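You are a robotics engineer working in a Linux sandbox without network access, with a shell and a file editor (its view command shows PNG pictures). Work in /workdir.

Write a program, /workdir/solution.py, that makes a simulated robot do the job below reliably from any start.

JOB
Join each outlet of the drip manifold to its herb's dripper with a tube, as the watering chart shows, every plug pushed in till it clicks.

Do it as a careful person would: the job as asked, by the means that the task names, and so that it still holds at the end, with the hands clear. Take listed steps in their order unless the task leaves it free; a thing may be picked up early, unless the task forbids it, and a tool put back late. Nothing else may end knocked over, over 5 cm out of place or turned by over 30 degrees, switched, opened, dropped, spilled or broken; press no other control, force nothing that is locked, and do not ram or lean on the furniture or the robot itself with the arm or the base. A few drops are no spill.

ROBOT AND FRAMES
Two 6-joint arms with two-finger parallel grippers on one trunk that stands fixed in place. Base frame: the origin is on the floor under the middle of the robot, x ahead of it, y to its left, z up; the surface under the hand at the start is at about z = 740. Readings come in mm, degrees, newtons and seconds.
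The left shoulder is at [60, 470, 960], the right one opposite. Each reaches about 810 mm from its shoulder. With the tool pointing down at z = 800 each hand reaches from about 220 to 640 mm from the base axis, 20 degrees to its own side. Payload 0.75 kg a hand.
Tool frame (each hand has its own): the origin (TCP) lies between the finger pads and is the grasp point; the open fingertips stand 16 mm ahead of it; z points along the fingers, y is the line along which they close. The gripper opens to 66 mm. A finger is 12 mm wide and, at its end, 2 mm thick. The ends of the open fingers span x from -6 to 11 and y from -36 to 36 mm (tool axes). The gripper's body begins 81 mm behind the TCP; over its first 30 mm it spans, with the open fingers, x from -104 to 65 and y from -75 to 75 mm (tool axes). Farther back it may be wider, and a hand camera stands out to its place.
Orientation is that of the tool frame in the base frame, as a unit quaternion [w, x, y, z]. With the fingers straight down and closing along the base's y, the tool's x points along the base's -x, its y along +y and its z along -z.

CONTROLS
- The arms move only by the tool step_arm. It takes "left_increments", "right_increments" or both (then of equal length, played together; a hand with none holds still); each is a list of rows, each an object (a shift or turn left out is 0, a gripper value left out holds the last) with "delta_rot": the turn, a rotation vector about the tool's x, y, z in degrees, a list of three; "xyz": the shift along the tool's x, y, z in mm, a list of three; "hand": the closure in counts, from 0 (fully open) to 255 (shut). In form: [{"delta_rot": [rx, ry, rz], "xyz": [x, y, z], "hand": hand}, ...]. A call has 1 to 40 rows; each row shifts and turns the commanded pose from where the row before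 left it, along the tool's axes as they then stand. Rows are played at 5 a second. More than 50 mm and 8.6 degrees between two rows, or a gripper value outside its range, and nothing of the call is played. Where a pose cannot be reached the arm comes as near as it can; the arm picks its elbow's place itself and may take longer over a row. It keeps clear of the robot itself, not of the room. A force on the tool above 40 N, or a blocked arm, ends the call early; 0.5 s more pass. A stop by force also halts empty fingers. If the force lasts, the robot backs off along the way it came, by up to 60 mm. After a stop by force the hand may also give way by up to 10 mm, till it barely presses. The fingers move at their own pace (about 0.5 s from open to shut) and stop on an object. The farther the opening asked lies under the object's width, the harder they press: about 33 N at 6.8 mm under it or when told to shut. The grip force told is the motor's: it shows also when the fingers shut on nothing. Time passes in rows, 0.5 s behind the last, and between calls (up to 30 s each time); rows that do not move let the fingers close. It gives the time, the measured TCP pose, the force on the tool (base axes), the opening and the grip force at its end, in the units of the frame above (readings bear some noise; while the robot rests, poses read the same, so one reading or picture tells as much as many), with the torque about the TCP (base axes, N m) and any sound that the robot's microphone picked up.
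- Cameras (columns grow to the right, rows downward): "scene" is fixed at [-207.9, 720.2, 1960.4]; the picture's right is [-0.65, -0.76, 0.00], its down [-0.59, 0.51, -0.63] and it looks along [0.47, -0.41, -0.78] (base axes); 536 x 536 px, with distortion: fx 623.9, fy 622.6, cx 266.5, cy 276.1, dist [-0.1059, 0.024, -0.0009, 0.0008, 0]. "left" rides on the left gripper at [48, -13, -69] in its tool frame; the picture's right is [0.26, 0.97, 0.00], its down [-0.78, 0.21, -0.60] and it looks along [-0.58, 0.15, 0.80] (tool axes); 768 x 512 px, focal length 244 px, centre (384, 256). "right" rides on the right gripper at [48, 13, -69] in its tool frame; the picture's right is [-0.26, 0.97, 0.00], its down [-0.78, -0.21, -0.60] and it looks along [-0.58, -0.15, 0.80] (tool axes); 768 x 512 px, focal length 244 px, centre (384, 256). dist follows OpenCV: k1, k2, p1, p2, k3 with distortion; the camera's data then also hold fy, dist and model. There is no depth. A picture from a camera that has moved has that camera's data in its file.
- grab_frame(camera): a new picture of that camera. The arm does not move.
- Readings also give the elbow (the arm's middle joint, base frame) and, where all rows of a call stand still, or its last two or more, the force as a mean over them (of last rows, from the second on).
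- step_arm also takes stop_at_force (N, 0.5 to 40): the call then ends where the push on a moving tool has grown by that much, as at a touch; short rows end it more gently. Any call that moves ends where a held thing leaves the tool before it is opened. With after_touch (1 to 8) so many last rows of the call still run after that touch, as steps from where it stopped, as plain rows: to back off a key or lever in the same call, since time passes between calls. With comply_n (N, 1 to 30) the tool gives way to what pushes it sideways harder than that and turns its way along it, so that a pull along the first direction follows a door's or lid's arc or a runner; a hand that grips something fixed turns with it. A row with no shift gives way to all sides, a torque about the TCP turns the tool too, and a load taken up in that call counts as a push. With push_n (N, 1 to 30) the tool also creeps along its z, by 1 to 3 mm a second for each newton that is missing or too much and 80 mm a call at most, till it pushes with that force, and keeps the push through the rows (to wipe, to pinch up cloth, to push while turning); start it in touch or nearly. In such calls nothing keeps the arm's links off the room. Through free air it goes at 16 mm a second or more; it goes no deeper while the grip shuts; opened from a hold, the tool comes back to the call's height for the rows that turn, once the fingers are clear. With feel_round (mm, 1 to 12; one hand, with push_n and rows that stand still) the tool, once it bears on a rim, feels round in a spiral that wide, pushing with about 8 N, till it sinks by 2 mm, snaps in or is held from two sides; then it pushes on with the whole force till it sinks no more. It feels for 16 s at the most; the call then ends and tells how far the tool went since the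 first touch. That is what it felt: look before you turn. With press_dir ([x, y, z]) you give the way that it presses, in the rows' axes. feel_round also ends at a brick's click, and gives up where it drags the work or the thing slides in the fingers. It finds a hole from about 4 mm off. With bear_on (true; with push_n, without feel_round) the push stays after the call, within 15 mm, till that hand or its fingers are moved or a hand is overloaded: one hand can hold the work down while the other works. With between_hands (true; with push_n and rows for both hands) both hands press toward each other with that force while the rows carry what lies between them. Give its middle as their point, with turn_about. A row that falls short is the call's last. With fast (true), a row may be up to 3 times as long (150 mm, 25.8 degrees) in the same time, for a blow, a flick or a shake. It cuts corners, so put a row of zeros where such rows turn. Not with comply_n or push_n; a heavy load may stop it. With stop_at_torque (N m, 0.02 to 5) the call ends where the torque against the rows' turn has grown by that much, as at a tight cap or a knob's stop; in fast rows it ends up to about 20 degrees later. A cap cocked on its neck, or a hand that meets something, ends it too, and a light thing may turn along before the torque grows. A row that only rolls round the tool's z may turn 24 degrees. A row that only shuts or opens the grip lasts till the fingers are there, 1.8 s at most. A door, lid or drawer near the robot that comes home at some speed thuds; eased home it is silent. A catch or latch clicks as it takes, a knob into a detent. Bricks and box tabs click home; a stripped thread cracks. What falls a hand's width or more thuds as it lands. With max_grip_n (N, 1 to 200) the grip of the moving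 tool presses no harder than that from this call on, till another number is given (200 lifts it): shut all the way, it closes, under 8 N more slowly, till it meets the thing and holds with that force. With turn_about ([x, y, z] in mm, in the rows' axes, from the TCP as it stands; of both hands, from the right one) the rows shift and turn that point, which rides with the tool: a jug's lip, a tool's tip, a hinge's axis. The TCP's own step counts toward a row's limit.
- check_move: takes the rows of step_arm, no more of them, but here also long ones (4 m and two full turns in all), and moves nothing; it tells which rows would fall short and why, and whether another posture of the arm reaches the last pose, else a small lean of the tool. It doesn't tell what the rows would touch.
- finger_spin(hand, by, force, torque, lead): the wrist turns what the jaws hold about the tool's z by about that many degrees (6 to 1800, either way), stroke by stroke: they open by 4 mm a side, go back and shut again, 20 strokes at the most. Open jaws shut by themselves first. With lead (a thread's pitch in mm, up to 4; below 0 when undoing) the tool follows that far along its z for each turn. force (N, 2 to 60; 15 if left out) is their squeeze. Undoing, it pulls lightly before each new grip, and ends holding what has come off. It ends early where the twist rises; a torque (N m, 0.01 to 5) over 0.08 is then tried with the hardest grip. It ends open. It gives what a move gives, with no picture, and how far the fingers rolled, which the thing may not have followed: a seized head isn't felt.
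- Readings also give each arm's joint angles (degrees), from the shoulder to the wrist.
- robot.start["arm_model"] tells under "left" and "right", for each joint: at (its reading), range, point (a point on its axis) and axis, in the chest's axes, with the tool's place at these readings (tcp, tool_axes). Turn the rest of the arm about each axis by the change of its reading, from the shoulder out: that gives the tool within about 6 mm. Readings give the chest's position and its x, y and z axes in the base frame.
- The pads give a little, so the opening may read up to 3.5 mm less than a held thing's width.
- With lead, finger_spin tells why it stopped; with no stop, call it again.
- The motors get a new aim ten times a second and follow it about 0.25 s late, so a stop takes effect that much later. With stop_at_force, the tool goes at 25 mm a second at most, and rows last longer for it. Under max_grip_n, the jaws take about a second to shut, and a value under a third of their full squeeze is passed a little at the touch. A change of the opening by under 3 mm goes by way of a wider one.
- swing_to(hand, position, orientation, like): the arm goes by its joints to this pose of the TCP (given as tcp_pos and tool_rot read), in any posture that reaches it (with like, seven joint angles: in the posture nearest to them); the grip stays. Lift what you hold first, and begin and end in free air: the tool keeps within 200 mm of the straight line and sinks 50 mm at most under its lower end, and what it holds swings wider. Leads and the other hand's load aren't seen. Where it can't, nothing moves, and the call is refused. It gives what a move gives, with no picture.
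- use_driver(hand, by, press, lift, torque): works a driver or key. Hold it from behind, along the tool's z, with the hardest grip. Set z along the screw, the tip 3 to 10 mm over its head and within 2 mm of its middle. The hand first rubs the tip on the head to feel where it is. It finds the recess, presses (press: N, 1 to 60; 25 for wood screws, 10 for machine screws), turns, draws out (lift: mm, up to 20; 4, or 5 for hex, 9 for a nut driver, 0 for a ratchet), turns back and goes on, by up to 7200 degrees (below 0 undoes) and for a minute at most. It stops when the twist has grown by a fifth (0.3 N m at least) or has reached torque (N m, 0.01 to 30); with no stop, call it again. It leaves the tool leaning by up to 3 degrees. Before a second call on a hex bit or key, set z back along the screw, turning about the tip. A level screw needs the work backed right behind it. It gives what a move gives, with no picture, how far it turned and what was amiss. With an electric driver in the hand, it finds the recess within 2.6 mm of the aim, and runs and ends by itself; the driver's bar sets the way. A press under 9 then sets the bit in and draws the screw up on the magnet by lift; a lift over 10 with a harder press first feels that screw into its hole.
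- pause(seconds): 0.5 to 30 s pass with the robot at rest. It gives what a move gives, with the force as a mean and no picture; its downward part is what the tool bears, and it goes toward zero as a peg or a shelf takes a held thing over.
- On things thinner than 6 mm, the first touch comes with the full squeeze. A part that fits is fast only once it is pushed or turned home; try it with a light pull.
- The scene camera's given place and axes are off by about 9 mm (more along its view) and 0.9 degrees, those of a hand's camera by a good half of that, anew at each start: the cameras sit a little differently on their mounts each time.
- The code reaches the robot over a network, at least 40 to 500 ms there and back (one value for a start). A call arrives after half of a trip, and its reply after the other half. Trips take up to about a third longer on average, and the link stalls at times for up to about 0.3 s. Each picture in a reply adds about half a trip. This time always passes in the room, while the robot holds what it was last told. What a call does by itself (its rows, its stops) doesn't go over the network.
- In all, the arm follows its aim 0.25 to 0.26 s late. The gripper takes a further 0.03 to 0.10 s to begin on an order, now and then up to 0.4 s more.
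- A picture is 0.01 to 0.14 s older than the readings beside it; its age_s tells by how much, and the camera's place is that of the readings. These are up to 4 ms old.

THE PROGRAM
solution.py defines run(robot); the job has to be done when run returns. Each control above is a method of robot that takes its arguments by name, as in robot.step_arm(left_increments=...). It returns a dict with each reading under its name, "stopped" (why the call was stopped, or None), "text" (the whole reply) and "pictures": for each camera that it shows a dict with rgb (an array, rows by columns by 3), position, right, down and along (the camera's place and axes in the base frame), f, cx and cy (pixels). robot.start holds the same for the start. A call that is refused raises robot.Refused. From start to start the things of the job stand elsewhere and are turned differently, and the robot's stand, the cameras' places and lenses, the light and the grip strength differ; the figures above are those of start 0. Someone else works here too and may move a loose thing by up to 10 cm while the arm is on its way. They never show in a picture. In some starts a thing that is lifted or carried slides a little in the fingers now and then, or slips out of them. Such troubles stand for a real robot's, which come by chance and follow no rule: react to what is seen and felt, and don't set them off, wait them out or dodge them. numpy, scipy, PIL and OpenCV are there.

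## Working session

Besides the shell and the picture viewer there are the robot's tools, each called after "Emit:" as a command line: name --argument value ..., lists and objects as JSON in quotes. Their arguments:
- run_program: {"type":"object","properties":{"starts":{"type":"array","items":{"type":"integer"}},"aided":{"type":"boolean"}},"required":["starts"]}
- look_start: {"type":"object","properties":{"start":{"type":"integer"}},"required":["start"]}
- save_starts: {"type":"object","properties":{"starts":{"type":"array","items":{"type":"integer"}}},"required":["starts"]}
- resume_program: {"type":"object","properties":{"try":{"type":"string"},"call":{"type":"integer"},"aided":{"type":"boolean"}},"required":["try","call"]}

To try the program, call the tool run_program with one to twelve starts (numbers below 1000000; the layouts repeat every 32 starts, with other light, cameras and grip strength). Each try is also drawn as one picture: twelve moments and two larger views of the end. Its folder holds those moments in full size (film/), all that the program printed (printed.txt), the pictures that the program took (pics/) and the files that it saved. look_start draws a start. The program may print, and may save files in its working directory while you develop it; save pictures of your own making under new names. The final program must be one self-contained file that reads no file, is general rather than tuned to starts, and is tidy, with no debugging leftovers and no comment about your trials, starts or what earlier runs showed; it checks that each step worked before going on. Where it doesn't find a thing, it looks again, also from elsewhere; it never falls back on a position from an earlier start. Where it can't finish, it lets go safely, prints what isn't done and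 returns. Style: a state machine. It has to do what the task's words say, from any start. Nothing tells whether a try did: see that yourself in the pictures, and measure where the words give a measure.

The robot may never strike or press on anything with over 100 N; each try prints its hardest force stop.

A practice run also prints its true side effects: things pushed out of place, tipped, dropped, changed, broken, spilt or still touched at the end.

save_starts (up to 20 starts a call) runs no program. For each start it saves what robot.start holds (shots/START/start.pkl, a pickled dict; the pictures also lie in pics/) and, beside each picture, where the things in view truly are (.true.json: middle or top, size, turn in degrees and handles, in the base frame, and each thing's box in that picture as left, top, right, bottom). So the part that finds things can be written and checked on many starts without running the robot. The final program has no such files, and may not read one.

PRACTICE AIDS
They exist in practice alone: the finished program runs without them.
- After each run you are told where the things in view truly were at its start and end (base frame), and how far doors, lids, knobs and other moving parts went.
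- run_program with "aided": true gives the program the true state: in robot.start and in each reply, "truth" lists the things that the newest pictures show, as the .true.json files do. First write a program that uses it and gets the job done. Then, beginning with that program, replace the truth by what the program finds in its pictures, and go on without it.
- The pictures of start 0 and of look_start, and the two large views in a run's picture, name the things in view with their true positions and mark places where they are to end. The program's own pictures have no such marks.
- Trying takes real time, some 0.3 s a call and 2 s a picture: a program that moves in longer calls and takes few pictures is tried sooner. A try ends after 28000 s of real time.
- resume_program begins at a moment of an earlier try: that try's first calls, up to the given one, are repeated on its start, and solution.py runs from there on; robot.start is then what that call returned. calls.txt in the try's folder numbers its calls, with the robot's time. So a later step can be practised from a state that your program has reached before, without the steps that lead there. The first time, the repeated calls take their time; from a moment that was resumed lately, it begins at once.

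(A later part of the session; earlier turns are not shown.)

```bash
cd /workdir/dev; cat src/g_tubes.py; sed -n '/== INSERT call 2[4-6][0-9]/,/== FETCH/p' ../runs/040_start107/out.txt | cut -c1-150 | head -90
```

```text
# ------------------------------------------------------------------------- room for the hands

HAND_BOXES = (((-35, -75, -135), (35, 75, -70)), ((-108, -28, -135), (-35, 28, -81)),
              ((35, -30, -100), (68, 30, -55)), ((-40, -40, -240), (40, 40, -135)))
HAND_BODY = np.vstack([list(product(*(np.linspace(low, high, (high - low) // 25 + 2) for low, high in zip(*box))))
                       for box in HAND_BOXES])
FINGER_THICKNESSES = ((16, 2), (0, 7), (-20, 20), (-30, 30), (-40, 38), (-60, 45))
LEAST_HAND_GAP, LEAST_FINGER_GAP = 18.0, 5.0


def hand_points(pose, opening):
    """Points all over the hand at this pose: body, bracket, camera and wrist, then the fingers."""
    fingers = [[PAD_MIDDLE + edge * (5 + 0.25 * (FINGER_TIP - z)), side * (opening / 2 + outward * thickness), z]
               for z, thickness in FINGER_THICKNESSES for edge, side, outward in product((-1, 1), (-1, 1), (0, 0.5, 1))]
    return pose[0] + np.vstack([HAND_BODY, fingers]) @ pose[1].T


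def has_room(arm, pose, opening, partner_pose=None):
    """Whether the hand gets to this pose with ease and stays clear of the other hand there."""
    if not arm.reaches_easily(*pose):
        return False
    gaps = cdist(hand_points(pose, opening), hand_points(partner_pose or arm.partner.pose, arm.partner.opening))
    gaps[len(HAND_BODY):, len(HAND_BODY):] += LEAST_HAND_GAP - LEAST_FINGER_GAP
    return gaps.min() > LEAST_HAND_GAP


class Obstacles:
    """The boxes on the table that a hand has to keep clear of."""

    def __init__(self, rows, chart_stand):
        self.boxes = []
        for row in rows:
            axes = about_z(row.azimuth + 90)
            for ahead, behind, half_length, top in row.bulk:
                self.boxes.append((np.r_[row.middle, 0], axes, [-ahead, -half_length, TABLE_Z],
                                   [behind, half_length, top]))
        self.boxes.append((np.r_[chart_stand[:2], TABLE_Z], about_z(chart_stand[2]) @ about_y(CHART_LEAN),
                           [0, -405, 0], [120, 20, 310]))

    def clearance(self, points):
        gaps = []
        for origin, axes, low, high in self.boxes:
            own = (points - origin) @ axes
            gaps.append(np.linalg.norm(own - np.clip(own, low, high), axis=1).min())
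        return min(gaps)


# ---------------------------------------------------------------------------- picking up tubes

TRACE_STEP, TRACE_START, TRACE_END = 4.0, 20.0, 132.0
TAILS = np.arange(-TRACE_STEP, TRACE_END + 1, TRACE_STEP)
PLUG_TAIL, BEST_TAIL, LONGEST_GOOD_TAIL = 4.0, 56.0, 74.0


@dataclass
class Pick:
    """A way to grip a lying plug or its tube; tail is how far behind the plug's middle."""
    plug: Plug
    point: np.ndarray
    axes: np.ndarray
    opening: float
    tail: float
    cost: float

    @property
    def by_plug(self):
        return self.tail == PLUG_TAIL

    def pose(self, gap):
        """The tool pose at which the fingertips are this far short of the table."""
        tips = np.array([finger_outline(self.opening / 2, side)[::2] for side in (1, -1)]) @ self.axes[2]
        position = self.point - PAD_MIDDLE * self.axes[:, 0]
        height = position[2] + tips.min() - TABLE_Z
        return position - (height / self.axes[2, 2] + gap) * self.axes[:, 2], self.axes

    def viewing_pose(self, gap):
        """A pose on the way down from which the camera sees the plug as well."""
        position, axes = self.pose(gap)
        return position + max(self.tail - BEST_TAIL, 0) * self.plug.axis, axes

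    def load(self, pose):
        """The plug in the tool frame once the fingers have shut at this pose."""
        if not self.by_plug:
            return hanging_by_tube(self.tail)
        return self.plug.seen_from(*pose).between_pads()


def hanging_by_tube(tail):
    """The plug in the tool frame when its tube is held, which sets itself square to the fingers."""
    return Plug(np.array([PAD_MIDDLE + tail, 0, FINGER_TIP - 5]), np.array([1.0, 0, 0]))


def darkest_path(ridge, start):
    """The gently bending path, setting out to the right, that keeps best to the ridge."""
    paths = (start + np.c_[np.zeros(7), np.arange(-3, 4)])[:, None]
    courses, scores = np.zeros(7), -0.02 * np.arange(-3, 4) ** 2
    bends = np.radians(np.arange(-12, 13, 3))
    for _ in range(int((TRACE_END - TRACE_START) / TRACE_STEP)):
        courses = (courses[:, None] + bends).ravel()
        paths = np.repeat(paths, len(bends), 0)
        ends = paths[:, -1] + TRACE_STEP * np.c_[np.cos(courses), np.sin(courses)]
        scores = (scores[:, None] - 5 * bends ** 2).ravel() + sample(ridge, ends)
        order = np.argsort(-scores)
        cells = np.round(np.c_[ends, 15 * courses])[order]
        kept = order[np.sort(np.unique(cells, axis=0, return_index=True)[1])[:120]]
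        paths, courses, scores = np.concatenate([paths, ends[:, None]], 1)[kept], courses[kept], scores[kept]
    return paths[0]


def trace_tube(picture, plug):
    """Follows a tube over the table: for each of TAILS its place, direction and the room beside it."""
    frame = np.array([-plug.axis, np.cross(UP, -plug.axis)])
    centre = np.array([40, 130])
    origin = plug.middle - (PLUG_RADIUS - TUBE_RADIUS) * UP - centre @ frame
    image, shown = picture.flatten(origin, *frame, int(TRACE_END) + 65, 2 * centre[1])
    dark = darkness(image)
    ridge = np.where(shown, cv2.GaussianBlur(ramp(dark, 0.15, 0.75), (0, 0), 1.3), 0.2).astype(np.float32)
    stuff = (np.maximum(ramp(dark, 0.35, 0.55), orange(image)) * shown).astype(np.float32)
    outline = np.vstack([body_outline(Plug(plug.along(shift), plug.axis), picture) for shift in (0, -BOOT_LENGTH)])
    own = cv2.convexHull(np.round((picture.at_height(outline, origin[2]) - origin) @ frame.T).astype(np.int32))
    cv2.polylines(cv2.fillConvexPoly(stuff, own, 0), [own], True, 0, 6)

    on_plug = TAILS < TRACE_START
    path = np.vstack([centre + TAILS[on_plug, None] * [1, 0], darkest_path(ridge, centre + [TRACE_START, 0])])
    tangents = unit(np.gradient(cv2.blur(path, (1, 5), borderType=cv2.BORDER_REPLICATE), axis=0))
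    offsets = np.arange(6.0, 24.0)
    beside = path[:, None, None] + (np.array([offsets, -offsets])[..., None]
                                    * (tangents[:, ::-1] * [1, -1])[:, None, None])
    crowded = (sample(stuff, beside) > 0.5).any(1)
    room = np.where(crowded.any(1), offsets[crowded.argmax(1)], offsets[-1])
    room[(sample(ridge, path) < 0.4) & (TAILS > TRACE_START + 8)] = 0
    points = origin + path @ frame
    points[on_plug, 2] = plug.middle[2]
    return points, tangents @ frame, room


def ways_to_pick(picture, plug):
    """All ways to grip this plug or its tube for which the fingers have room on the table."""
    points, tangents, room = trace_tube(picture, plug)
    beside, nearby = (cv2.erode(room[:, None], np.ones((length, 1)))[:, 0] for length in (5, 13))
    picks = []
    for point, tangent, tail, free, unmixed in zip(points, tangents, TAILS, beside, nearby):
        if tail == PLUG_TAIL and free >= 14:
            cost, pitches, rolls = max(20 - free, 0) / 3, (-25, -28, -20, -15, 0, 15, 30), (0, -12, 12)
            opening = np.clip(free + 8, 22, 30)
        elif 44 <= tail <= TRACE_END - 10 and free >= 8:
            cost = abs(tail - BEST_TAIL) / 25 + max(17 - free, 0) / 6 + max(17 - unmixed, 0) / 6
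            pitches, rolls, opening = (0, 12, -15, 24, 36), (0, -10, 10, -20, 20), np.clip(free + 4, 13, 24)
        else:
            continue
        for pitch, roll in product(pitches, rolls):
            axes = about_z(azimuth_of(tangent)) @ turn([roll, 0, 0]) @ pointing(0, pitch)
            picks.append(Pick(plug, point, axes, opening, tail,
                              cost + abs(pitch - pitches[0]) / 25 + abs(roll) / 8 + 4 * (1 - plug.quality)))
    return picks


def can_pick(arm, pick, obstacles):
    down, above = pick.pose(-3), pick.viewing_pose(90)
    if not all(arm.reaches_easily(*pose) for pose in (down, pick.pose(40))):
        return False
    return obstacles.clearance(np.vstack([hand_points(down, pick.opening), hand_points(above, FULL_OPENING)])) > 4


def is_gone(picture, plug):
    """Whether the place of a plug is in plain view and shows no orange."""
    pixels = picture.project(plug.middle + np.array(list(product((-16, -8, 0, 8, 16), (-16, -8, 0, 8, 16), (0,)))))
    return picture.shows(pixels).all() and orange(sample(picture.rgb, pixels)).max() < 0.5


def shut_on(arm, pick):
    """Sets the fingers down astride the plug or tube and shuts them; an arched tube is felt for higher up."""
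    arm.open_to(pick.opening)
    arm.settle(*pick.pose(15), tolerance=1.5)
    narrowed = 2 * (PLUG_RADIUS if pick.by_plug else TUBE_RADIUS) + 4
    for opening in (narrowed, 0) if abs(pick.axes[2, 1]) > 0.1 else (0,):
        arm.move(replace(pick, opening=arm.opening).pose(-2.5), step=4, touching=True, stop_at_force=20)
        arm.relax()
        arm.open_to(opening)
    for gap in (14, 28):
        if arm.opening < TUBE_OPENING[0] and not pick.by_plug:
            arm.open_to(pick.opening)
            arm.move(pick.pose(gap), step=10)
            arm.open_to(0)
    arm.load, arm.by_plug = pick.load(arm.pose), pick.by_plug


== INSERT call 249 outlet 4 real 986
250 PIC 77 left (365, 38, 884, 41)
    plug_in_hand [9.3 0.2 9.2] pitch 72 q=0.78 exp [ 8.5  0.2 10. ] pitch 72 q=0.67
    follow_row [404.1  84.7] -97.8
251 t=470 l4 [383  31 855] F=[ 1 -1  2] w=12.3
252 PIC 78 left
    plug_in_hand [9.6 0.4 9. ] pitch 74 q=0.72 exp [9.3 0.2 9.2] pitch 72 q=0.78
    socket_top [396.2  35.4 788.2] moved [-0.9  1.3 -0.8]
253 t=473 l6 [390  34 836] F=[ 0 -1  1] w=12.3
254 t=474 l1 [390  34 829] F=[-1  4  2] w=12.3
255 t=475 l1 [389  33 826] F=[-1  4  2] w=12.3
256 t=477 l4 [389  34 822] F=[-1  2  4] w=12.3
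    BEAR l o 8 0.0 ---- before [ 0.3 -0.8  2.7] after [-0.  -0.2 -1.3] F [-1.4, 2.1, 4.2] [9.6 0.4 9. ] 74 az -8
257 t=490 l8 [390  31 812] F=[0 1 2] w=12.5 left hand out of reach, approached as far as the arm can: row 8 (row 8: the arm would meet the robot's bod
    FEEL l o ---- calls 1 before [-0.  -0.2 -1.3] after [  2.3  -2.4 -11.9] [9.6 0.4 9. ] 74 az -7
258 t=493 l7 [390  31 811] F=[-1  3 12] w=12.5
    BEAR l o 14 0 ---- before [  2.3  -2.4 -11.9] after [  3.3  -2.3 -12.1] F [-0.9, 2.8, 11.9] [9.6 0.4 9. ] 74 az -7
259 t=494 l3 [392  31 810] F=[ 1  0 14] w=12.5
    BEAR l o 21 0 ---- before [  3.3  -2.3 -12.1] after [  5.6  -2.2 -13.5] F [0.8, -0.1, 13.6] [9.6 0.4 9. ] 74 az -7
260 t=496 l14 [394  32 808] F=[ 4 -3 13] w=12.5 left hand out of reach, approached as far as the arm can: row 4 (row 4: the arm would meet the robot's
    BEAR l o 22 0.8 ---- before [  5.6  -2.2 -13.5] after [  6.9  -1.1 -14.9] F [3.7, -2.7, 13.3] [9.6 0.4 9. ] 74 az -7
261 t=498 l1 [394  32 808] F=[ 1 -3  2] w=12.5
262 t=500 l7 [394  31 818] F=[ 1 -3 -4] w=12.5
    BEAR l o -14 0 ---- before [  6.9  -0.9 -15. ] after [ 6.9 -2.  -5.4] F [1.3, -3.4, -3.7] [9.6 0.4 9. ] 74 az -7
263 t=504 l15 [394  32 822] F=[-1  1 -3] w=12.5
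    BEAR l o -18 0.8 ---- before [ 6.9 -2.  -5.4] after [ 7.2 -1.2 -1.6] F [-0.8, 0.8, -2.8] [9.6 0.4 9. ] 74 az -7
264 t=505 l2 [393  36 831] F=[ 1 -4 -3] w=12.5
!! INSERT: the plug has not clicked
== RECOVER call 264 outlet 4 real 1084
265 t=507
266 t=509 r1 [ 338 -248 1028] F=[0 0 0] w=35.5
== CARRY call 266 outlet 4 real 1089
267 t=511 l7 [310  46 919] F=[ 2 -5 -1] w=12.5
== INSERT call 267 outlet 4 real 1095
268 PIC 79 left (304, 48, 914, 87)
    plug_in_hand [ 5.5 -0.3  0.4] pitch 122 q=0.36 exp [9.6 0.4 9. ] pitch 74 q=0.00
    follow_row [404.1  84.7] -97.8
!! INSERT: the plug does not get to its outlet as it sits in the left hand
== RECOVER call 268 outlet 4 real 1098
269 t=514
270 t=516 r1 [ 338 -248 1028] F=[ 0  0 -1] w=35.5
== PRESENT call 270 outlet 4 real 1102
271 t=522 l24 [315 -57 907] F=[2 0 2] w=12.5
== TAKE call 271 outlet 4 real 1116
!! TAKE: the right hand does not get at the hanging plug
== RECOVER call 271 outlet 4 real 1116
272 t=524
273 t=525 r1 [ 338 -248 1028] F=[ 0 -1  0] w=35.5
== PRESENT call 273 outlet 4 real 1125
274 t=528 l9 [314 -59 913] F=[-1  2  2] w=12.5
== TAKE call 274 outlet 4 real 1132
275 t=534 r25 [ 328 -139  906] F=[-2 -2  2] w=35.5
276 t=535 r1 [ 329 -139  906] F=[ 0 -1  2] w=44.5
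277 t=537 r5 [323 -89 943] F=[-1 -1 -3] w=44.5
278 t=539 r1 [324 -89 945] F=[-1 -1  0] w=1.3
279 t=540 l1 [313 -60 913] F=[-1  2  2] w=36.5
280 t=546 l23 [ 340  352 1025] F=[-3  2 -2] w=36.5
== UNPLUG call 280 outlet 4 real 1175
281 t=547 r1 [323 -88 947] F=[ 0  0 -2] w=36.2 heard: thud
282 t=554 r26 [ 474 -168  909] F=[1 0 1] w=36.2
283 PIC 80 right
    sightings dripper []
284 t=557 r8 [ 494 -144  850] F=[2 0 1] w=36.2
285 PIC 81 right
    plugs_in_air [ 515.5 -105.1  832.2] [   1    1 -100] q=0.92; [ 515.3 -105.3  832.2] [   2    1 -100] q=0.89; [ 515.  -105.7  832.3] [   3    2 -10
286 t=560 r5 [ 515 -110  838] F=[-3 -3  3] w=36.2
    settle [ 0.1 -1.4 -0.7]
287 t=561 r1 [ 516 -109  838] F=[-5 -4  4] w=12.6
288 t=562 r1 [ 516 -109  838] F=[-6 -4  1] w=12.6
289 t=565 r7 [ 515 -109  838] F=[  4   4 -11] w=12.6
    BEAR r o -14 0 ---- before [ -51.7 -176.9   20.9] after [ -51.1 -176.9   21.1] F [4.0, 3.6, -11.1] [4.  0.  7.8] 59 az 57
290 t=568 r14 [ 516 -109  842] F=[  4   4 -10] w=12.6
    BEAR r o -18 0.8 ---- before [ -51.1 -176.9   21.1] after [ -50.2 -177.2   24.3] F [4.0, 4.1, -9.9] [4.  0.  7.8] 59 az 57
291 t=573 r15 [ 524 -107  867] F=[ 4  3 -3] w=12.6 heard: pop
    BEAR r o -26 0.8 ---- before [ -50.2 -177.2   24.3] after [ -40.1 -183.8   50.2] F [4.4, 3.2, -2.7] [4.  0.  7.8] 59 az 56
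292 t=574 r2 [ 525 -108  879] F=[ 4  2 -4] w=12.6
293 t=578 r17 [ 481 -156 1171] F=[-5 -4 -4] w=12.6
294 PIC 82 right (432, -152, 974, 40) (481, -157, 1161, 23)
    plug_in_hand [ 3.7 -0.2  7.8] pitch 59 q=0.78 exp [4.  0.  7.8] pitch 59 q=0.00
== PRESENT call 294 outlet 4 real 1244
295 t=582 r8 [ 286  -62 1195] F=[-2 -6 -6] w=12.6
MEET (60, -20, 80, 35) 0
== TAKE call 295 outlet 4 real 1250
296 t=584 l1 [ 342  351 1028] F=[1 1 1] w=65.9
297 t=588 l14 [302 104 987] F=[-3  3  0] w=65.9
298 PIC 83 left (239, -50, 994, 40) (287, -65, 1188, 38)
    plugs_in_air [351.  -86.1 842.2] [ 41 -54 -73] q=0.83; [315.5 -91.3 930.1] [ 51 -28 -81] q=0.69 exp [323.   -7.8 945. ] [   0    0 -100] q=1.00
299 PIC 84 left (239, -50, 994, 40) (287, -65, 1188, 38)
    plugs_in_air [315.5 -91.3 930.4] [ 52 -37 -77] q=0.58; [316.1 -95.3 929.5] [ 54 -35 -77] q=0.58 exp [315.5 -91.3 930.1] [ 51 -28 -81] q=0.69
300 t=591
```

```bash
cd /workdir/dev; grep -c "robot's" ../runs/0{37,38,39,40}_*/out.txt | grep -v ':0'; grep -h "robot's" ../runs/0{37,38,39,40}_*/out.txt | cut -c1-260; sed -n 1,175p src/b_arm.py
```

```text
../runs/037_start10/out.txt:1
../runs/037_start11/out.txt:4
../runs/038_start30/out.txt:1
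../runs/040_start106/out.txt:8
../runs/040_start107/out.txt:2
../runs/040_start122/out.txt:1
205 t=348 l8 [371  16 809] F=[-2  0  0] w=12.5 left hand out of reach, approached as far as the arm can: row 8 (row 8: the arm would meet the robot's body; short by 0.0 mm and 0.0 degrees) the left tool went since the first touch: [-0.5, -0.2, -6.0] heard: sna
269 t=394 l8 [391  34 812] F=[0 0 1] w=11.3 left hand out of reach, approached as far as the arm can: row 8 (row 8: the arm would meet the robot's body; short by 0.0 mm and 0.0 degrees) the left tool went since the first touch: [1.1, 0.1, -5.6] heard: snap sto
273 t=398 l2 [352  45 832] F=[ 3 -4 -3] w=27.3 left hand out of reach, approached as far as the arm can: row 1 (row 1: the arm would meet the robot's body; short by 28.0 mm and 1.0 degrees) the left wrist leant on something, up to 7 N
274 t=399 l20 [351  45 832] F=[ 4 -3 -3] w=27.3 left hand out of reach, approached as far as the arm can: row 1 (row 1: the arm would meet the robot's body; short by 33.0 mm and 1.0 degrees)
278 t=402 l20 [351  45 832] F=[ 2 -3 -3] w=27.3 left hand out of reach, approached as far as the arm can: row 1 (row 1: the arm would meet the robot's body; short by 37.0 mm and 2.0 degrees)
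173 t=269 l8 [401 -35 827] F=[-1  1  1] w=12.6 left hand out of reach, approached as far as the arm can: row 8 (row 8: the arm would meet the robot's body; short by 0.0 mm and 0.0 degrees) the left tool went since the first touch: [0.9, 2.5, -11.0] heard: snap
226 t=327 l8 [370  16 807] F=[1 1 0] w=12.9 left hand out of reach, approached as far as the arm can: row 8 (row 8: the arm would meet the robot's body; short by 0.0 mm and 0.0 degrees) the left tool went since the first touch: [-0.1, 0.0, -5.5] heard: snap st
230 t=332 l2 [276  31 858] F=[ 0 -4 -4] w=26.5 left hand out of reach, approached as far as the arm can: row 2 (row 2: the arm would meet the robot's body; short by 8.0 mm and 0.0 degrees)
231 t=333 l17 [276  33 859] F=[ 1 -3 -3] w=26.5 left hand out of reach, approached as far as the arm can: row 1 (row 1: the arm would meet the robot's body; short by 34.0 mm and 0.0 degrees)
235 t=336 l17 [276  34 859] F=[ 0 -3 -3] w=26.5 left hand out of reach, approached as far as the arm can: row 1 (row 1: the arm would meet the robot's body; short by 37.0 mm and 1.0 degrees)
461 t=669 l18 [279  69 859] F=[ 1 -4 -4] w=26.9 left hand out of reach, approached as far as the arm can: row 1 (row 1: the arm would meet the robot's body; short by 31.0 mm and 0.0 degrees)
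465 t=673 l18 [279  69 859] F=[ 0 -3 -3] w=26.9 left hand out of reach, approached as far as the arm can: row 1 (row 1: the arm would meet the robot's body; short by 37.0 mm and 0.0 degrees)
469 t=676 l18 [279  69 859] F=[ 1 -3 -3] w=26.9 left hand out of reach, approached as far as the arm can: row 1 (row 1: the arm would meet the robot's body; short by 37.0 mm and 0.0 degrees)
473 t=680 l18 [278  70 860] F=[ 0 -2 -3] w=26.9 left hand out of reach, approached as far as the arm can: row 1 (row 1: the arm would meet the robot's body; short by 37.0 mm and 1.0 degrees)
257 t=490 l8 [390  31 812] F=[0 1 2] w=12.5 left hand out of reach, approached as far as the arm can: row 8 (row 8: the arm would meet the robot's body; short by 0.0 mm and 0.0 degrees) the left tool went since the first touch: [1.1, -2.3, -10.7] stopped in ro
260 t=496 l14 [394  32 808] F=[ 4 -3 13] w=12.5 left hand out of reach, approached as far as the arm can: row 4 (row 4: the arm would meet the robot's body; short by 5.0 mm and 1.0 degrees)
101 t=156 l8 [381 -61 825] F=[0 0 1] w=12.6 left hand out of reach, approached as far as the arm can: row 8 (row 8: the arm would meet the robot's body; short by 0.0 mm and 0.0 degrees) the left tool went since the first touch: [0.0, -0.2, -5.4] heard: snap st
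# -------------------------------------------------------------------------------------- arms

UPPER_ARM, ELBOW_OFFSET, FOREARM, HAND = 305.9, 11.31, 300.0, 199.8
JOINT_LOW = np.array([-170, -100, 5, -165, 5, -167.0])
JOINT_HIGH = np.array([170, 67, 170, 165, 119, 167.0])
DEAD_BAND = np.array([0.27, 0.66, 0.38, 0.15, 0.15, 0.15])
FINGER_TIP, PAD_MIDDLE, FULL_OPENING = 16.0, 2.5, 66.0
LEAST_ELBOW_BEND, LEAST_WRIST_BEND, MOST_WRIST_ROLL, MOST_HAND_ROLL = 38.0, 14.0, 145.0, 170.0
ROLLING_BEND = 20.0
TUBE_OPENING, PLUG_OPENING = (1.2, 6.0), (8.5, 14.5)


class Arm:
    """One arm with its hand and camera.

    joints is what the motors read, offsets what they are off by, and aim what they were last
    told; position and axes are the best knowledge of the true tool pose. load is the pose, in
    the tool frame, of the plug that is held: by itself (by_plug) or by the tube behind it.
    """

    def __init__(self, robot, side):
        self.robot, self.side, self.partner = robot, side, None
        self.sign = 1 if side == "left" else -1
        self.shoulder = np.array([60.0, 470.0 * self.sign, 960.0])
        self.offsets = np.zeros(6)
        self.tool_shift = np.zeros(3)
        self.colour_gains = np.ones(3, np.float32)
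        self.load, self.by_plug = None, False
        self.heard, self.stops = "", 0
        position, axes = self.take_readings(robot.start)
        self.aim = self.joints.copy()
        camera = robot.start["pictures"][side]
        self.told_mount = (axes.T @ (np.array(camera["position"]) - position),
                           axes.T @ camera_axes(camera))
        self.mount = self.told_mount

    def forward(self, joints):
        waist = about_z(joints[0])
        forearm = waist @ about_y(joints[1] + joints[2])
        axes = forearm @ about_z(joints[3]) @ about_y(joints[4]) @ about_z(joints[5])
        elbow = self.shoulder + UPPER_ARM * (waist @ about_y(joints[1] + ELBOW_OFFSET))[:, 2]
        return elbow + FOREARM * forearm[:, 2] + HAND * axes[:, 2], axes

    def true_pose(self, joints):
        position, axes = self.forward(joints + self.offsets)
        return position + axes @ self.tool_shift, axes

    def solution(self, position, axes):
        """The joint readings at which the tool truly has this pose, or None.

        The wrist is always bent the same way, since the arm cannot be led through its straight posture.
        """
        wrist = position - axes @ (self.tool_shift + [0, 0, HAND]) - self.shoulder
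        span = norm(wrist)
        if not 150 < span < UPPER_ARM + FOREARM - 4:
            return None
        lean = np.degrees(np.arctan2(np.hypot(wrist[0], wrist[1]), wrist[2]))
        upper, fore = (np.degrees(np.arccos((a * a + span * span - b * b) / (2 * a * span)))
                       for a, b in ((UPPER_ARM, FOREARM), (FOREARM, UPPER_ARM)))
        rest = (about_z(azimuth_of(wrist)) @ about_y(lean + fore)).T @ axes
        joints = np.array([azimuth_of(wrist), lean - upper - ELBOW_OFFSET, upper + fore + ELBOW_OFFSET,
                           azimuth_of(rest[:, 2]), angle_between(rest[:, 2], UP),
                           azimuth_of([-rest[2, 0], rest[2, 1]])]) - self.offsets
        return joints if (joints > JOINT_LOW).all() and (joints < JOINT_HIGH).all() else None

    def reaches_easily(self, position, axes):
        """Whether the elbow and the wrist have room to move on from this pose, and the hand is not wound round."""
        joints = self.solution(position, axes)
        return (joints is not None and joints[2] > LEAST_ELBOW_BEND and joints[4] > LEAST_WRIST_BEND
                and abs(joints[3]) < MOST_WRIST_ROLL and abs(joints[3] + joints[5]) < MOST_HAND_ROLL)

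    def eased(self, position, axes):
        """The nearest pose in easy reach: with the fingers lowered or raised, or nearer the shoulder."""
        level, inward = unit(np.cross(UP, position - self.shoulder)), unit(self.shoulder - position)
        for dip, back in sorted(product((0, 8, 16, 24, 32, 45, -10, -20), range(0, 121, 15)),
                                key=lambda change: abs(change[0]) + change[1]):
            pose = position + back * inward, turn(dip * level) @ axes
            if self.reaches_easily(*pose):
                return pose
        raise Setback(f"the {self.side} arm does not get near {np.round(position)}")

    def route(self, start, position, axes):
        """Joint readings that lead to this pose: the wrist turns evenly, the tool's point goes straight.

        A wrist that has far to roll is straightened meanwhile, so that the hand does not swing wide.
        """
        goal, first = self.solution(position, axes), self.true_pose(start)[0]
        if goal is None:
            raise Setback(f"the {self.side} arm does not reach {np.round(position)}")
        count = int(max(norm(position - first) / 70, np.abs(goal - start).max() / 25)) + 1
        straightening, way = ramp(abs(goal[3] - start[3]), 70, 140), []
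        for share in np.arange(1, count) / count:
            joints = start + share * (goal - start)
            joints[4] -= straightening * np.sin(np.pi * share) * max(joints[4] - ROLLING_BEND, 0)
            for _ in range(3):
                rates = self.jacobian(joints)[:3, :3]
                miss = first + share * (position - first) - self.true_pose(joints)[0]
                joints[:3] += np.linalg.solve(rates.T @ rates + 0.3 * np.eye(3), rates.T @ miss)
            way.append(np.clip(joints, JOINT_LOW, JOINT_HIGH))
        return way + [goal]

    def jacobian(self, joints):
        """Shift and turn of the tool for a degree of each joint."""
        position, axes = self.forward(joints)
        columns = []
        for step in 0.01 * np.eye(6):
            moved, turned = self.forward(joints + step)
            spin = turned @ axes.T
            columns.append(np.r_[moved - position,
                                 np.degrees([spin[2, 1], spin[0, 2], spin[1, 0]])])
        return np.array(columns).T / 0.01

    def _matched(self, joints, position, axes):
        """The coarse joint readings, trimmed to agree with the finer pose reading."""
        model_position, model_axes = self.forward(joints)
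        miss = np.r_[position - model_position, turn_of(axes @ model_axes.T)]
        weight = np.array([5, 5, 5, 12, 12, 12.0])
        system = np.vstack([self.jacobian(joints) * weight[:, None], 3 * np.eye(6)])
        return joints + np.linalg.lstsq(system, np.r_[miss * weight, np.zeros(6)], rcond=None)[0]

    def take_readings(self, reply):
        w, x, y, z = reply[self.side + "_tool_rot"]
        axes = Rotation.from_quat([x, y, z, w]).as_matrix()
        position = np.array(reply[self.side + "_tcp_pos"], float)
        joints = np.delete(np.array(reply[self.side + "_joint angles"], float), 2)
        joints *= [self.sign * -1, 1, 1, self.sign * -1, 1, self.sign * -1]
        self.joints = self._matched(joints, position, axes)
        self.opening = float(reply[self.side + "_gripper_width"])
        self.force = norm(reply[self.side + "_wrist_force"])
        return position, axes

    @property
    def position(self):
        return self.true_pose(self.joints)[0]

    @property
    def axes(self):
        return self.true_pose(self.joints)[1]

    @property
    def pose(self):
        return self.true_pose(self.joints)

    def look(self):
        camera = self.robot.grab_frame(camera=self.side)["pictures"][self.side]
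        axes = camera_axes(camera) @ self.told_mount[1].T
        position = np.array(camera["position"]) - axes @ self.told_mount[0]
        self.joints = self._matched(self.joints, position, axes)
        return Picture(self, camera)

    def rows_through(self, way):
        poses = [self.forward(joints) for joints in way]
        return [{"xyz": (axes.T @ (next_position - position)).tolist(),
                 "delta_rot": turn_of(axes.T @ next_axes).tolist()}
                for (position, axes), (next_position, next_axes) in zip(poses, poses[1:])]

    def row_counts(self, way, step):
        """How many rows it takes to get to each point of the way."""
        counts, pieces = [0], 4
        for start, goal in zip(way, way[1:]):
            sizes = [max(norm(row["xyz"]) / step, norm(row["delta_rot"]) / 6.5)
                     for row in self.rows_through(np.linspace(start, goal, pieces + 1))]
            counts.append(counts[-1] + max(pieces * max(sizes), np.abs(goal - start).max() / 10, 0.01))
        return counts

    def move(self, *poses, **options):
        return travel(*({self: pose} for pose in poses), **options)

    def settle(self, position, axes, tolerance, step=15):
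        """Moves to a pose and makes up for what friction leaves over; gives the miss that remains."""
        for _ in range(4):
            self.move((position, axes), step=step)
            miss = norm((self.position - position) * [1, 1, 0.6])
            if miss < tolerance:
                break
```

```bash
cd /workdir/dev; sed -n 175,280p src/b_arm.py; grep -E '^(22[6-9]|23[0-9]|24[0-9]|45[7-9]|46[0-9]|47[0-9]|48[0-9]) t=' ../runs/040_start106/out.txt | cut -c1-110; grep -E '^(27[0-9]|28[0-9]) t=' ../runs/037_start11/out.txt | cut -c1-110; grep -h 'leant' ../runs/0{35,36,37,38,39,40}_*/out.txt | cut -c1-60,200-300
```

```text
                break
        return miss

    def sinking(self):
        """How the tool shifts for each mm that the shoulder alone lowers it."""
        shift = self.jacobian(self.joints)[:3, 1]
        return shift / -shift[2]

    def bear_down(self, rest, depth, wiggle=0.0):
        """Aims the tool this far under its place at the joint readings rest, or above it if negative.

        Only the shoulder is led on. That way the soft arm bears straight down, with about a newton
        for each mm that it is held back. A wiggle of the other large joints frees what sticks.
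        """
        aim = rest.copy()
        aim[1] += np.sign(depth) * DEAD_BAND[1] - depth / self.jacobian(rest)[2, 1]
        way = list(np.linspace(self.aim, aim, int(abs(aim[1] - self.aim[1]) / 0.4) + 2))
        if wiggle:
            way += [aim + wiggle * np.array([x, 0, y, 0, 0, 0]) for x, y, _ in map(heading, range(0, 720, 60))]
        self.aim = aim
        play({self: self.rows_through(way + [aim])})

    def relax(self):
        """Stops pressing on what the hand touches."""
        play({self: self.rows_through([self.aim, self.joints])})
        self.aim = self.joints.copy()

    def open_to(self, opening):
        self.load = None
        play({self: [{"hand": round(255 * (1 - opening / FULL_OPENING))}]})

    def rest(self, seconds):
        reply = self.robot.pause(seconds=seconds)
        self.take_readings(reply)
        self.partner.take_readings(reply)

    @property
    def clicked(self):
        return "snap" in self.heard

    @property
    def holds(self):
        """Whether the fingers are still as far apart as the load needs."""
        low, high = PLUG_OPENING if self.by_plug else TUBE_OPENING
        return self.load is not None and low < self.opening < high


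def play(rows, **options):
    """Plays rows on one or both arms; a stop leaves the aims where the arms are."""
    first_arm = next(iter(rows))
    for first in range(0, max(map(len, rows.values())), 40):
        reply = first_arm.robot.step_arm(**{arm.side + "_increments": own[first:first + 40]
                                            for arm, own in rows.items()}, **options)
        first_arm.take_readings(reply)
        first_arm.partner.take_readings(reply)
        first_arm.heard += str(reply.get("heard", ""))
        if reply["stopped"]:
            for arm in rows:
                arm.aim = arm.joints.copy()
            break
    return reply


def travel(*legs, step=40, touching=False, **options):
    """Moves through the legs, each of which gives a tool pose for the arms that move in it.

    Each joint is aimed beyond its goal by what friction holds it back. What it misses all the
    same corrects the aim, unless the hand is meant to end up touching something.
    An arm that has been blocked goes slowly.
    """
    arms = {arm for leg in legs for arm in leg}
    aims = {arm: arm.aim for arm in arms}
    goals = {arm: arm.joints for arm in arms}
    gains = {arm: np.zeros(6) for arm in arms}
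    rows = {arm: [] for arm in arms}
    for leg in legs:
        ways = {arm: [aims[arm]] for arm in arms}
        for arm, pose in leg.items():
            for joints in arm.route(goals[arm], *pose):
                goals[arm], change = joints, joints - goals[arm]
                aims[arm] = np.where(np.abs(change) > 0.1, joints + DEAD_BAND * np.sign(change), aims[arm])
                gains[arm] = np.maximum(gains[arm], np.interp(np.abs(change), (0.1, 0.11, 5), (0, 0.7, 1)))
                ways[arm].append(aims[arm])
        counts = {arm: arm.row_counts(ways[arm], step) for arm in arms}
        total = int(max(counts[arm][-1] * (2.5 if arm.stops else 1) for arm in arms)) + 1
        for arm in arms:
            moments = np.linspace(0, counts[arm][-1], total + 1)
            rows[arm] += arm.rows_through(np.transpose([np.interp(moments, counts[arm], joint)
                                                        for joint in np.transpose(ways[arm])]))
    for arm in arms:
        arm.aim = aims[arm]
    reply = play(rows, **options)
    if reply["stopped"] and not touching:
        if "left the tool" in reply["stopped"]:
            raise Setback("the tube has slipped from a hand")
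        for arm in arms:
            arm.stops += 1
        raise Blocked(reply["stopped"])
    if not touching:
        for arm in arms:
            arm.aim = arm.aim + gains[arm] * (arm.joints - goals[arm])
    return reply


226 t=327 l8 [370  16 807] F=[1 1 0] w=12.9 left hand out of reach, approached as far as the arm can: row 8 (r
227 t=328 l1 [370  16 808] F=[0 1 0] w=12.9
228 t=329 l1 [370  16 808] F=[0 1 0] w=26.5
229 t=331 l5 [332  22 818] F=[ 0 -4 -3] w=26.5
230 t=332 l2 [276  31 858] F=[ 0 -4 -4] w=26.5 left hand out of reach, approached as far as the arm can: row 2
231 t=333 l17 [276  33 859] F=[ 1 -3 -3] w=26.5 left hand out of reach, approached as far as the arm can: row 
232 t=334 r1 [ 342 -251 1030] F=[0 0 0] w=65.9
233 t=335 r3 [ 383 -254 1000] F=[-3 -2 -2] w=65.9
235 t=336 l17 [276  34 859] F=[ 0 -3 -3] w=26.5 left hand out of reach, approached as far as the arm can: row 
236 t=338 r5 [ 381 -344  847] F=[0 1 2] w=65.9
238 t=339 r2 [ 375 -347  784] F=[0 2 2] w=65.9
240 t=341 r1 [ 375 -348  784] F=[0 1 0] w=23.8
241 t=342 r1 [ 376 -347  770] F=[-2 -2  2] w=23.8
242 t=343 r5 [ 376 -344  756] F=[-5 -2  8] w=23.8
243 t=344 r1 [ 375 -345  756] F=[ 0  0 -1] w=23.8
244 t=345 r1 [ 376 -344  756] F=[2 1 1] w=3.9
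245 t=349 r16 [ 327 -352 1170] F=[ 0  0 -2] w=3.9
246 t=351 r10 [ 295  -61 1189] F=[-2 -5 -4] w=3.9
247 t=352 l1 [276  34 860] F=[ 0 -1 -1] w=65.5
248 t=358 l25 [ 295  101 1007] F=[ 2 -4  0] w=65.5
457 t=665 l1 [380  49 805] F=[-1  0  0] w=12.9
458 t=666 l1 [380  49 804] F=[ 0  0 -1] w=26.9
459 t=667 l5 [341  57 815] F=[ 0 -2 -3] w=26.9
460 t=668 l2 [282  66 857] F=[ 0 -3 -3] w=26.9
461 t=669 l18 [279  69 859] F=[ 1 -4 -4] w=26.9 left hand out of reach, approached as far as the arm can: row 
462 t=670 r1 [ 343 -251 1029] F=[2 2 2] w=65.9
463 t=671 r3 [ 384 -255 1001] F=[-3 -2 -1] w=65.9
465 t=673 l18 [279  69 859] F=[ 0 -3 -3] w=26.9 left hand out of reach, approached as far as the arm can: row 
466 t=673 r1 [ 384 -255 1001] F=[-4 -2 -1] w=65.9
467 t=675 r3 [ 492 -251  999] F=[-3 -2 -1] w=65.9
469 t=676 l18 [279  69 859] F=[ 1 -3 -3] w=26.9 left hand out of reach, approached as far as the arm can: row 
470 t=677 r1 [ 493 -250  999] F=[-3 -1  0] w=65.9
471 t=679 r8 [ 334  -16 1018] F=[-3 -6 -1] w=65.9
473 t=680 l18 [278  70 860] F=[ 0 -2 -3] w=26.9 left hand out of reach, approached as far as the arm can: row 
474 t=682 r8 [ 339 -228  835] F=[0 0 1] w=65.9
476 t=684 r2 [ 308 -227  781] F=[0 0 2] w=65.9
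478 t=685 r1 [ 306 -227  780] F=[1 0 1] w=28.9
479 t=686 r2 [ 302 -228  766] F=[0 1 1] w=28.9
480 t=688 r5 [ 297 -228  754] F=[ 3 -1 14] w=29.6
481 t=689 r1 [ 296 -228  754] F=[ 0 -1  0] w=29.2
482 t=690 r1 [ 296 -228  754] F=[0 0 2] w=12.9
483 t=693 r16 [ 328 -230 1170] F=[ 0  0 -3] w=12.9
485 t=695 r6 [ 294  -63 1190] F=[-2 -5 -5] w=12.9
486 t=696 l1 [278  71 860] F=[ 1 -1 -2] w=65.9
487 t=702 l26 [293 102 975] F=[ 3 -4  0] w=65.9
489 t=704 l2 [ 340  109 1002] F=[-4  2 -1] w=65.9
270 t=394 l1 [391  34 812] F=[0 0 0] w=11.3
271 t=395 l1 [391  34 812] F=[0 0 1] w=27.3
272 t=397 l5 [360  44 826] F=[ 2 -4 -2] w=27.3 the left forearm leant on something, up to 12 N
273 t=398 l2 [352  45 832] F=[ 3 -4 -3] w=27.3 left hand out of reach, approached as far as the arm can: row 1
274 t=399 l20 [351  45 832] F=[ 4 -3 -3] w=27.3 left hand out of reach, approached as far as the arm can: row 
275 t=400 r1 [ 338 -250 1034] F=[1 1 0] w=65.7
276 t=401 r3 [ 379 -251  994] F=[-3 -2 -1] w=65.7
278 t=402 l20 [351  45 832] F=[ 2 -3 -3] w=27.3 left hand out of reach, approached as far as the arm can: row 
279 t=404 r5 [ 386 -357  848] F=[0 0 2] w=65.7
281 t=406 r2 [ 382 -362  787] F=[1 1 1] w=65.7
283 t=407 r1 [ 379 -362  784] F=[-2 -1  2] w=24.1
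284 t=408 r2 [ 380 -363  769] F=[-1  1  0] w=24.1
285 t=409 r1 [ 382 -363  771] F=[ 2  1 -3] w=24.1
286 t=411 r7 [ 383 -362  756] F=[-7 -2 11] w=24.4
287 t=412 r1 [ 382 -362  756] F=[-1  0  1] w=24.1
288 t=413 r1 [ 383 -361  756] F=[0 0 0] w=3.4
289 t=417 r16 [ 326 -364 1169] F=[ 0  1 -3] w=3.4
272 t=397 l5 [360  44 826] F=[ 2 -4 -2] w=27.3 the left fore
273 t=398 l2 [352  45 832] F=[ 3 -4 -3] w=27.3 left hand outwrist leant on something, up to 7 N
292 t=426 l24 [ 309   97 1024] F=[ 3 -3 -1] w=65.9 the left 
567 t=809 l16 [372  16 887] F=[-1  0  3] w=65.9 the left wri: the arm was blocked (hand on something outside); the commanded pose is now the measured one
568 t=811 the left wrist leant on something, up to 6 N heard
569 t=812 l1 [367  12 887] F=[0 0 1] w=65.9 the left wrist l
570 t=818 l29 [ 337  349 1032] F=[ 3 -1  2] w=65.5 the left 
590 t=848 l29 [ 338  348 1030] F=[ 3 -1  2] w=65.5 the left 
267 t=439 l5 [368  23 825] F=[ 4 -5 -3] w=27.6 the left wris
453 t=826 l40 [381  65 889] F=[19 -4  3] w=65.5 the left wri
454 t=829 l17 [389  78 870] F=[ 2 -2 -1] w=65.7 the left wri passed its limit at 40 N (the readings are from after the stop); the commanded pose is now the measu
457 t=839 l40 [354 269 994] F=[ 1 -3 -2] w=65.9 the left wri tool passed its limit at 62 N (the readings are from after the stop); the commanded pose is now the 
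458 t=841 the left wrist leant on something, up to 6 N stops
459 t=842 l1 [354 269 993] F=[ 0 -2 -3] w=65.9 the left wris
460 t=846 l19 [ 350  328 1036] F=[  1 -12 -19] w=65.9 the les limit at 84 N (the readings are from after the stop); the commanded pose is now the measured one
461 t=848 the left wrist leant on something, up to 35 N stop
462 t=849 l1 [ 351  327 1036] F=[  2 -11 -17] w=65.9 the lef
463 t=850 l1 [ 351  327 1036] F=[  2 -12 -16] w=65.9 the lef
464 t=858 r31 [ 342 -232  805] F=[ 0 -1  1] w=3.4 the left w
465 t=859 r1 [ 341 -232  804] F=[ 0 -1  1] w=30.6 the left w
466 t=860 l1 [ 351  327 1036] F=[  2 -11 -18] w=65.9 the lef
467 t=861 r1 [ 340 -232  804] F=[ 0 -1  2] w=30.6 the left w
468 t=864 r8 [ 344 -256 1031] F=[2 2 2] w=30.6 the left wris
469 t=865 r1 [ 343 -257 1032] F=[3 1 2] w=65.9 the left wris
470 t=866 r3 [ 383 -258  996] F=[-3 -1 -2] w=65.9 the left w
472 t=869 r6 [ 384 -272  846] F=[0 0 0] w=65.9 the left wris
474 t=871 r2 [ 382 -272  784] F=[2 0 2] w=65.9 the left wris
476 t=874 r1 [ 380 -273  782] F=[0 0 0] w=23.8 the left wris
477 t=875 r1 [ 383 -270  771] F=[0 0 2] w=23.8 the left wris
478 t=876 r1 [ 378 -274  768] F=[-1  0  1] w=23.8 the left w
479 t=877 r2 [ 380 -273  769] F=[ 0  0 -2] w=23.8 the left w
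480 t=880 r7 [ 382 -272  756] F=[-6 -3 10] w=23.8 the left w
481 t=881 r1 [ 382 -272  756] F=[-1 -1 -1] w=23.8 the left w
482 t=882 r1 [ 382 -272  756] F=[ 0 -1  0] w=3.0 the left wr
483 t=886 r16 [ 331 -280 1170] F=[ 0 -1 -2] w=3.0 the left w
484 t=889 r8 [ 318  -65 1188] F=[-4 -5 -6] w=3.0 the left wr
485 t=890 l1 [ 351  328 1035] F=[  3 -11 -17] w=65.9 the lef
486 t=893 l21 [ 345  322 1029] F=[  0 -16 -26] w=65.9 the le limit at 95 N (the readings are from after the stop); the commanded pose is now the measured one
487 t=895 the left wrist leant on something, up to 43 N stop
488 t=896 l1 [ 346  323 1030] F=[ -1 -10 -23] w=65.9 the lef
489 t=898 r6 [ 334 -230 1197] F=[2 2 2] w=3.0 the left wrist
490 t=900 r6 [ 316  -65 1184] F=[-3 -4 -4] w=3.0 the left wr
491 t=902 l1 [ 346  323 1030] F=[ -1 -11 -23] w=65.9 the lef
492 t=903 l22 [ 347  321 1030] F=[ -1  -4 -26] w=65.9 the le limit at 49 N (the readings are from after the stop); the commanded pose is now the measured one
493 t=905 the left wrist leant on something, up to 37 N stop
494 t=906 l1 [ 347  321 1030] F=[ -1  -4 -26] w=65.9 the lef
495 t=908 r6 [ 334 -228 1197] F=[2 1 4] w=3.0 the left wrist
496 t=910 r6 [ 317  -66 1184] F=[-3 -4 -2] w=3.0 the left wr
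497 t=911 l1 [ 348  321 1030] F=[ -1  -5 -25] w=65.9 the lef
498 t=915 l21 [ 342  317 1026] F=[  4 -16 -33] w=65.9 the les limit at 100 N (the readings are from after the stop); the commanded pose is now the measured one
499 t=918 the left wrist leant on something, up to 64 N stop); the commanded pose is now the measured one
500 t=920 l1 [ 343  316 1024] F=[ -2 -15 -32] w=65.9 the lef
501 t=922 l14 [ 347  353 1078] F=[ -5  -7 -30] w=65.9 the les limit at 58 N (the readings are from after the stop); the commanded pose is now the measured one
502 t=924 the left wrist leant on something, up to 44 N stop
503 t=925 l1 [ 347  353 1078] F=[ -4  -8 -31] w=65.9 the lef
504 t=929 l11 [ 342  354 1072] F=[ -2 -21 -43] w=65.9 the les limit at 89 N (the readings are from after the stop); the commanded pose is now the measured one
505 t=931 the left wrist leant on something, up to 66 N stop
506 t=932 l1 [ 342  354 1072] F=[ -2 -20 -40] w=65.9 the lef
507 t=936 l10 [ 337  352 1066] F=[  0 -21 -41] w=65.9 the lets limit at 92 N (the readings are from after the stop); the commanded pose is now the measured one
508 t=938 the left wrist leant on something, up to 67 N stop
509 t=939 l1 [ 337  352 1065] F=[ -1 -21 -42] w=65.9 the lef
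510 t=943 l10 [ 334  352 1060] F=[ -3 -21 -41] w=65.9 the lets limit at 92 N (the readings are from after the stop); the commanded pose is now the measured one
511 t=945 the left wrist leant on something, up to 67 N stop
512 t=946 l1 [ 334  352 1060] F=[ -3 -20 -41] w=65.9 the lef
513 t=949 l10 [ 331  353 1056] F=[ -5 -23 -48] w=65.9 the lets limit at 95 N (the readings are from after the stop); the commanded pose is now the measured one
514 t=951 the left wrist leant on something, up to 77 N stop
515 t=952 l1 [ 331  353 1056] F=[ -6 -23 -47] w=65.9 the lef
516 t=955 l10 [ 328  352 1053] F=[ -7 -22 -50] w=65.9 the lets limit at 97 N (the readings are from after the stop); the commanded pose is now the measured one
```

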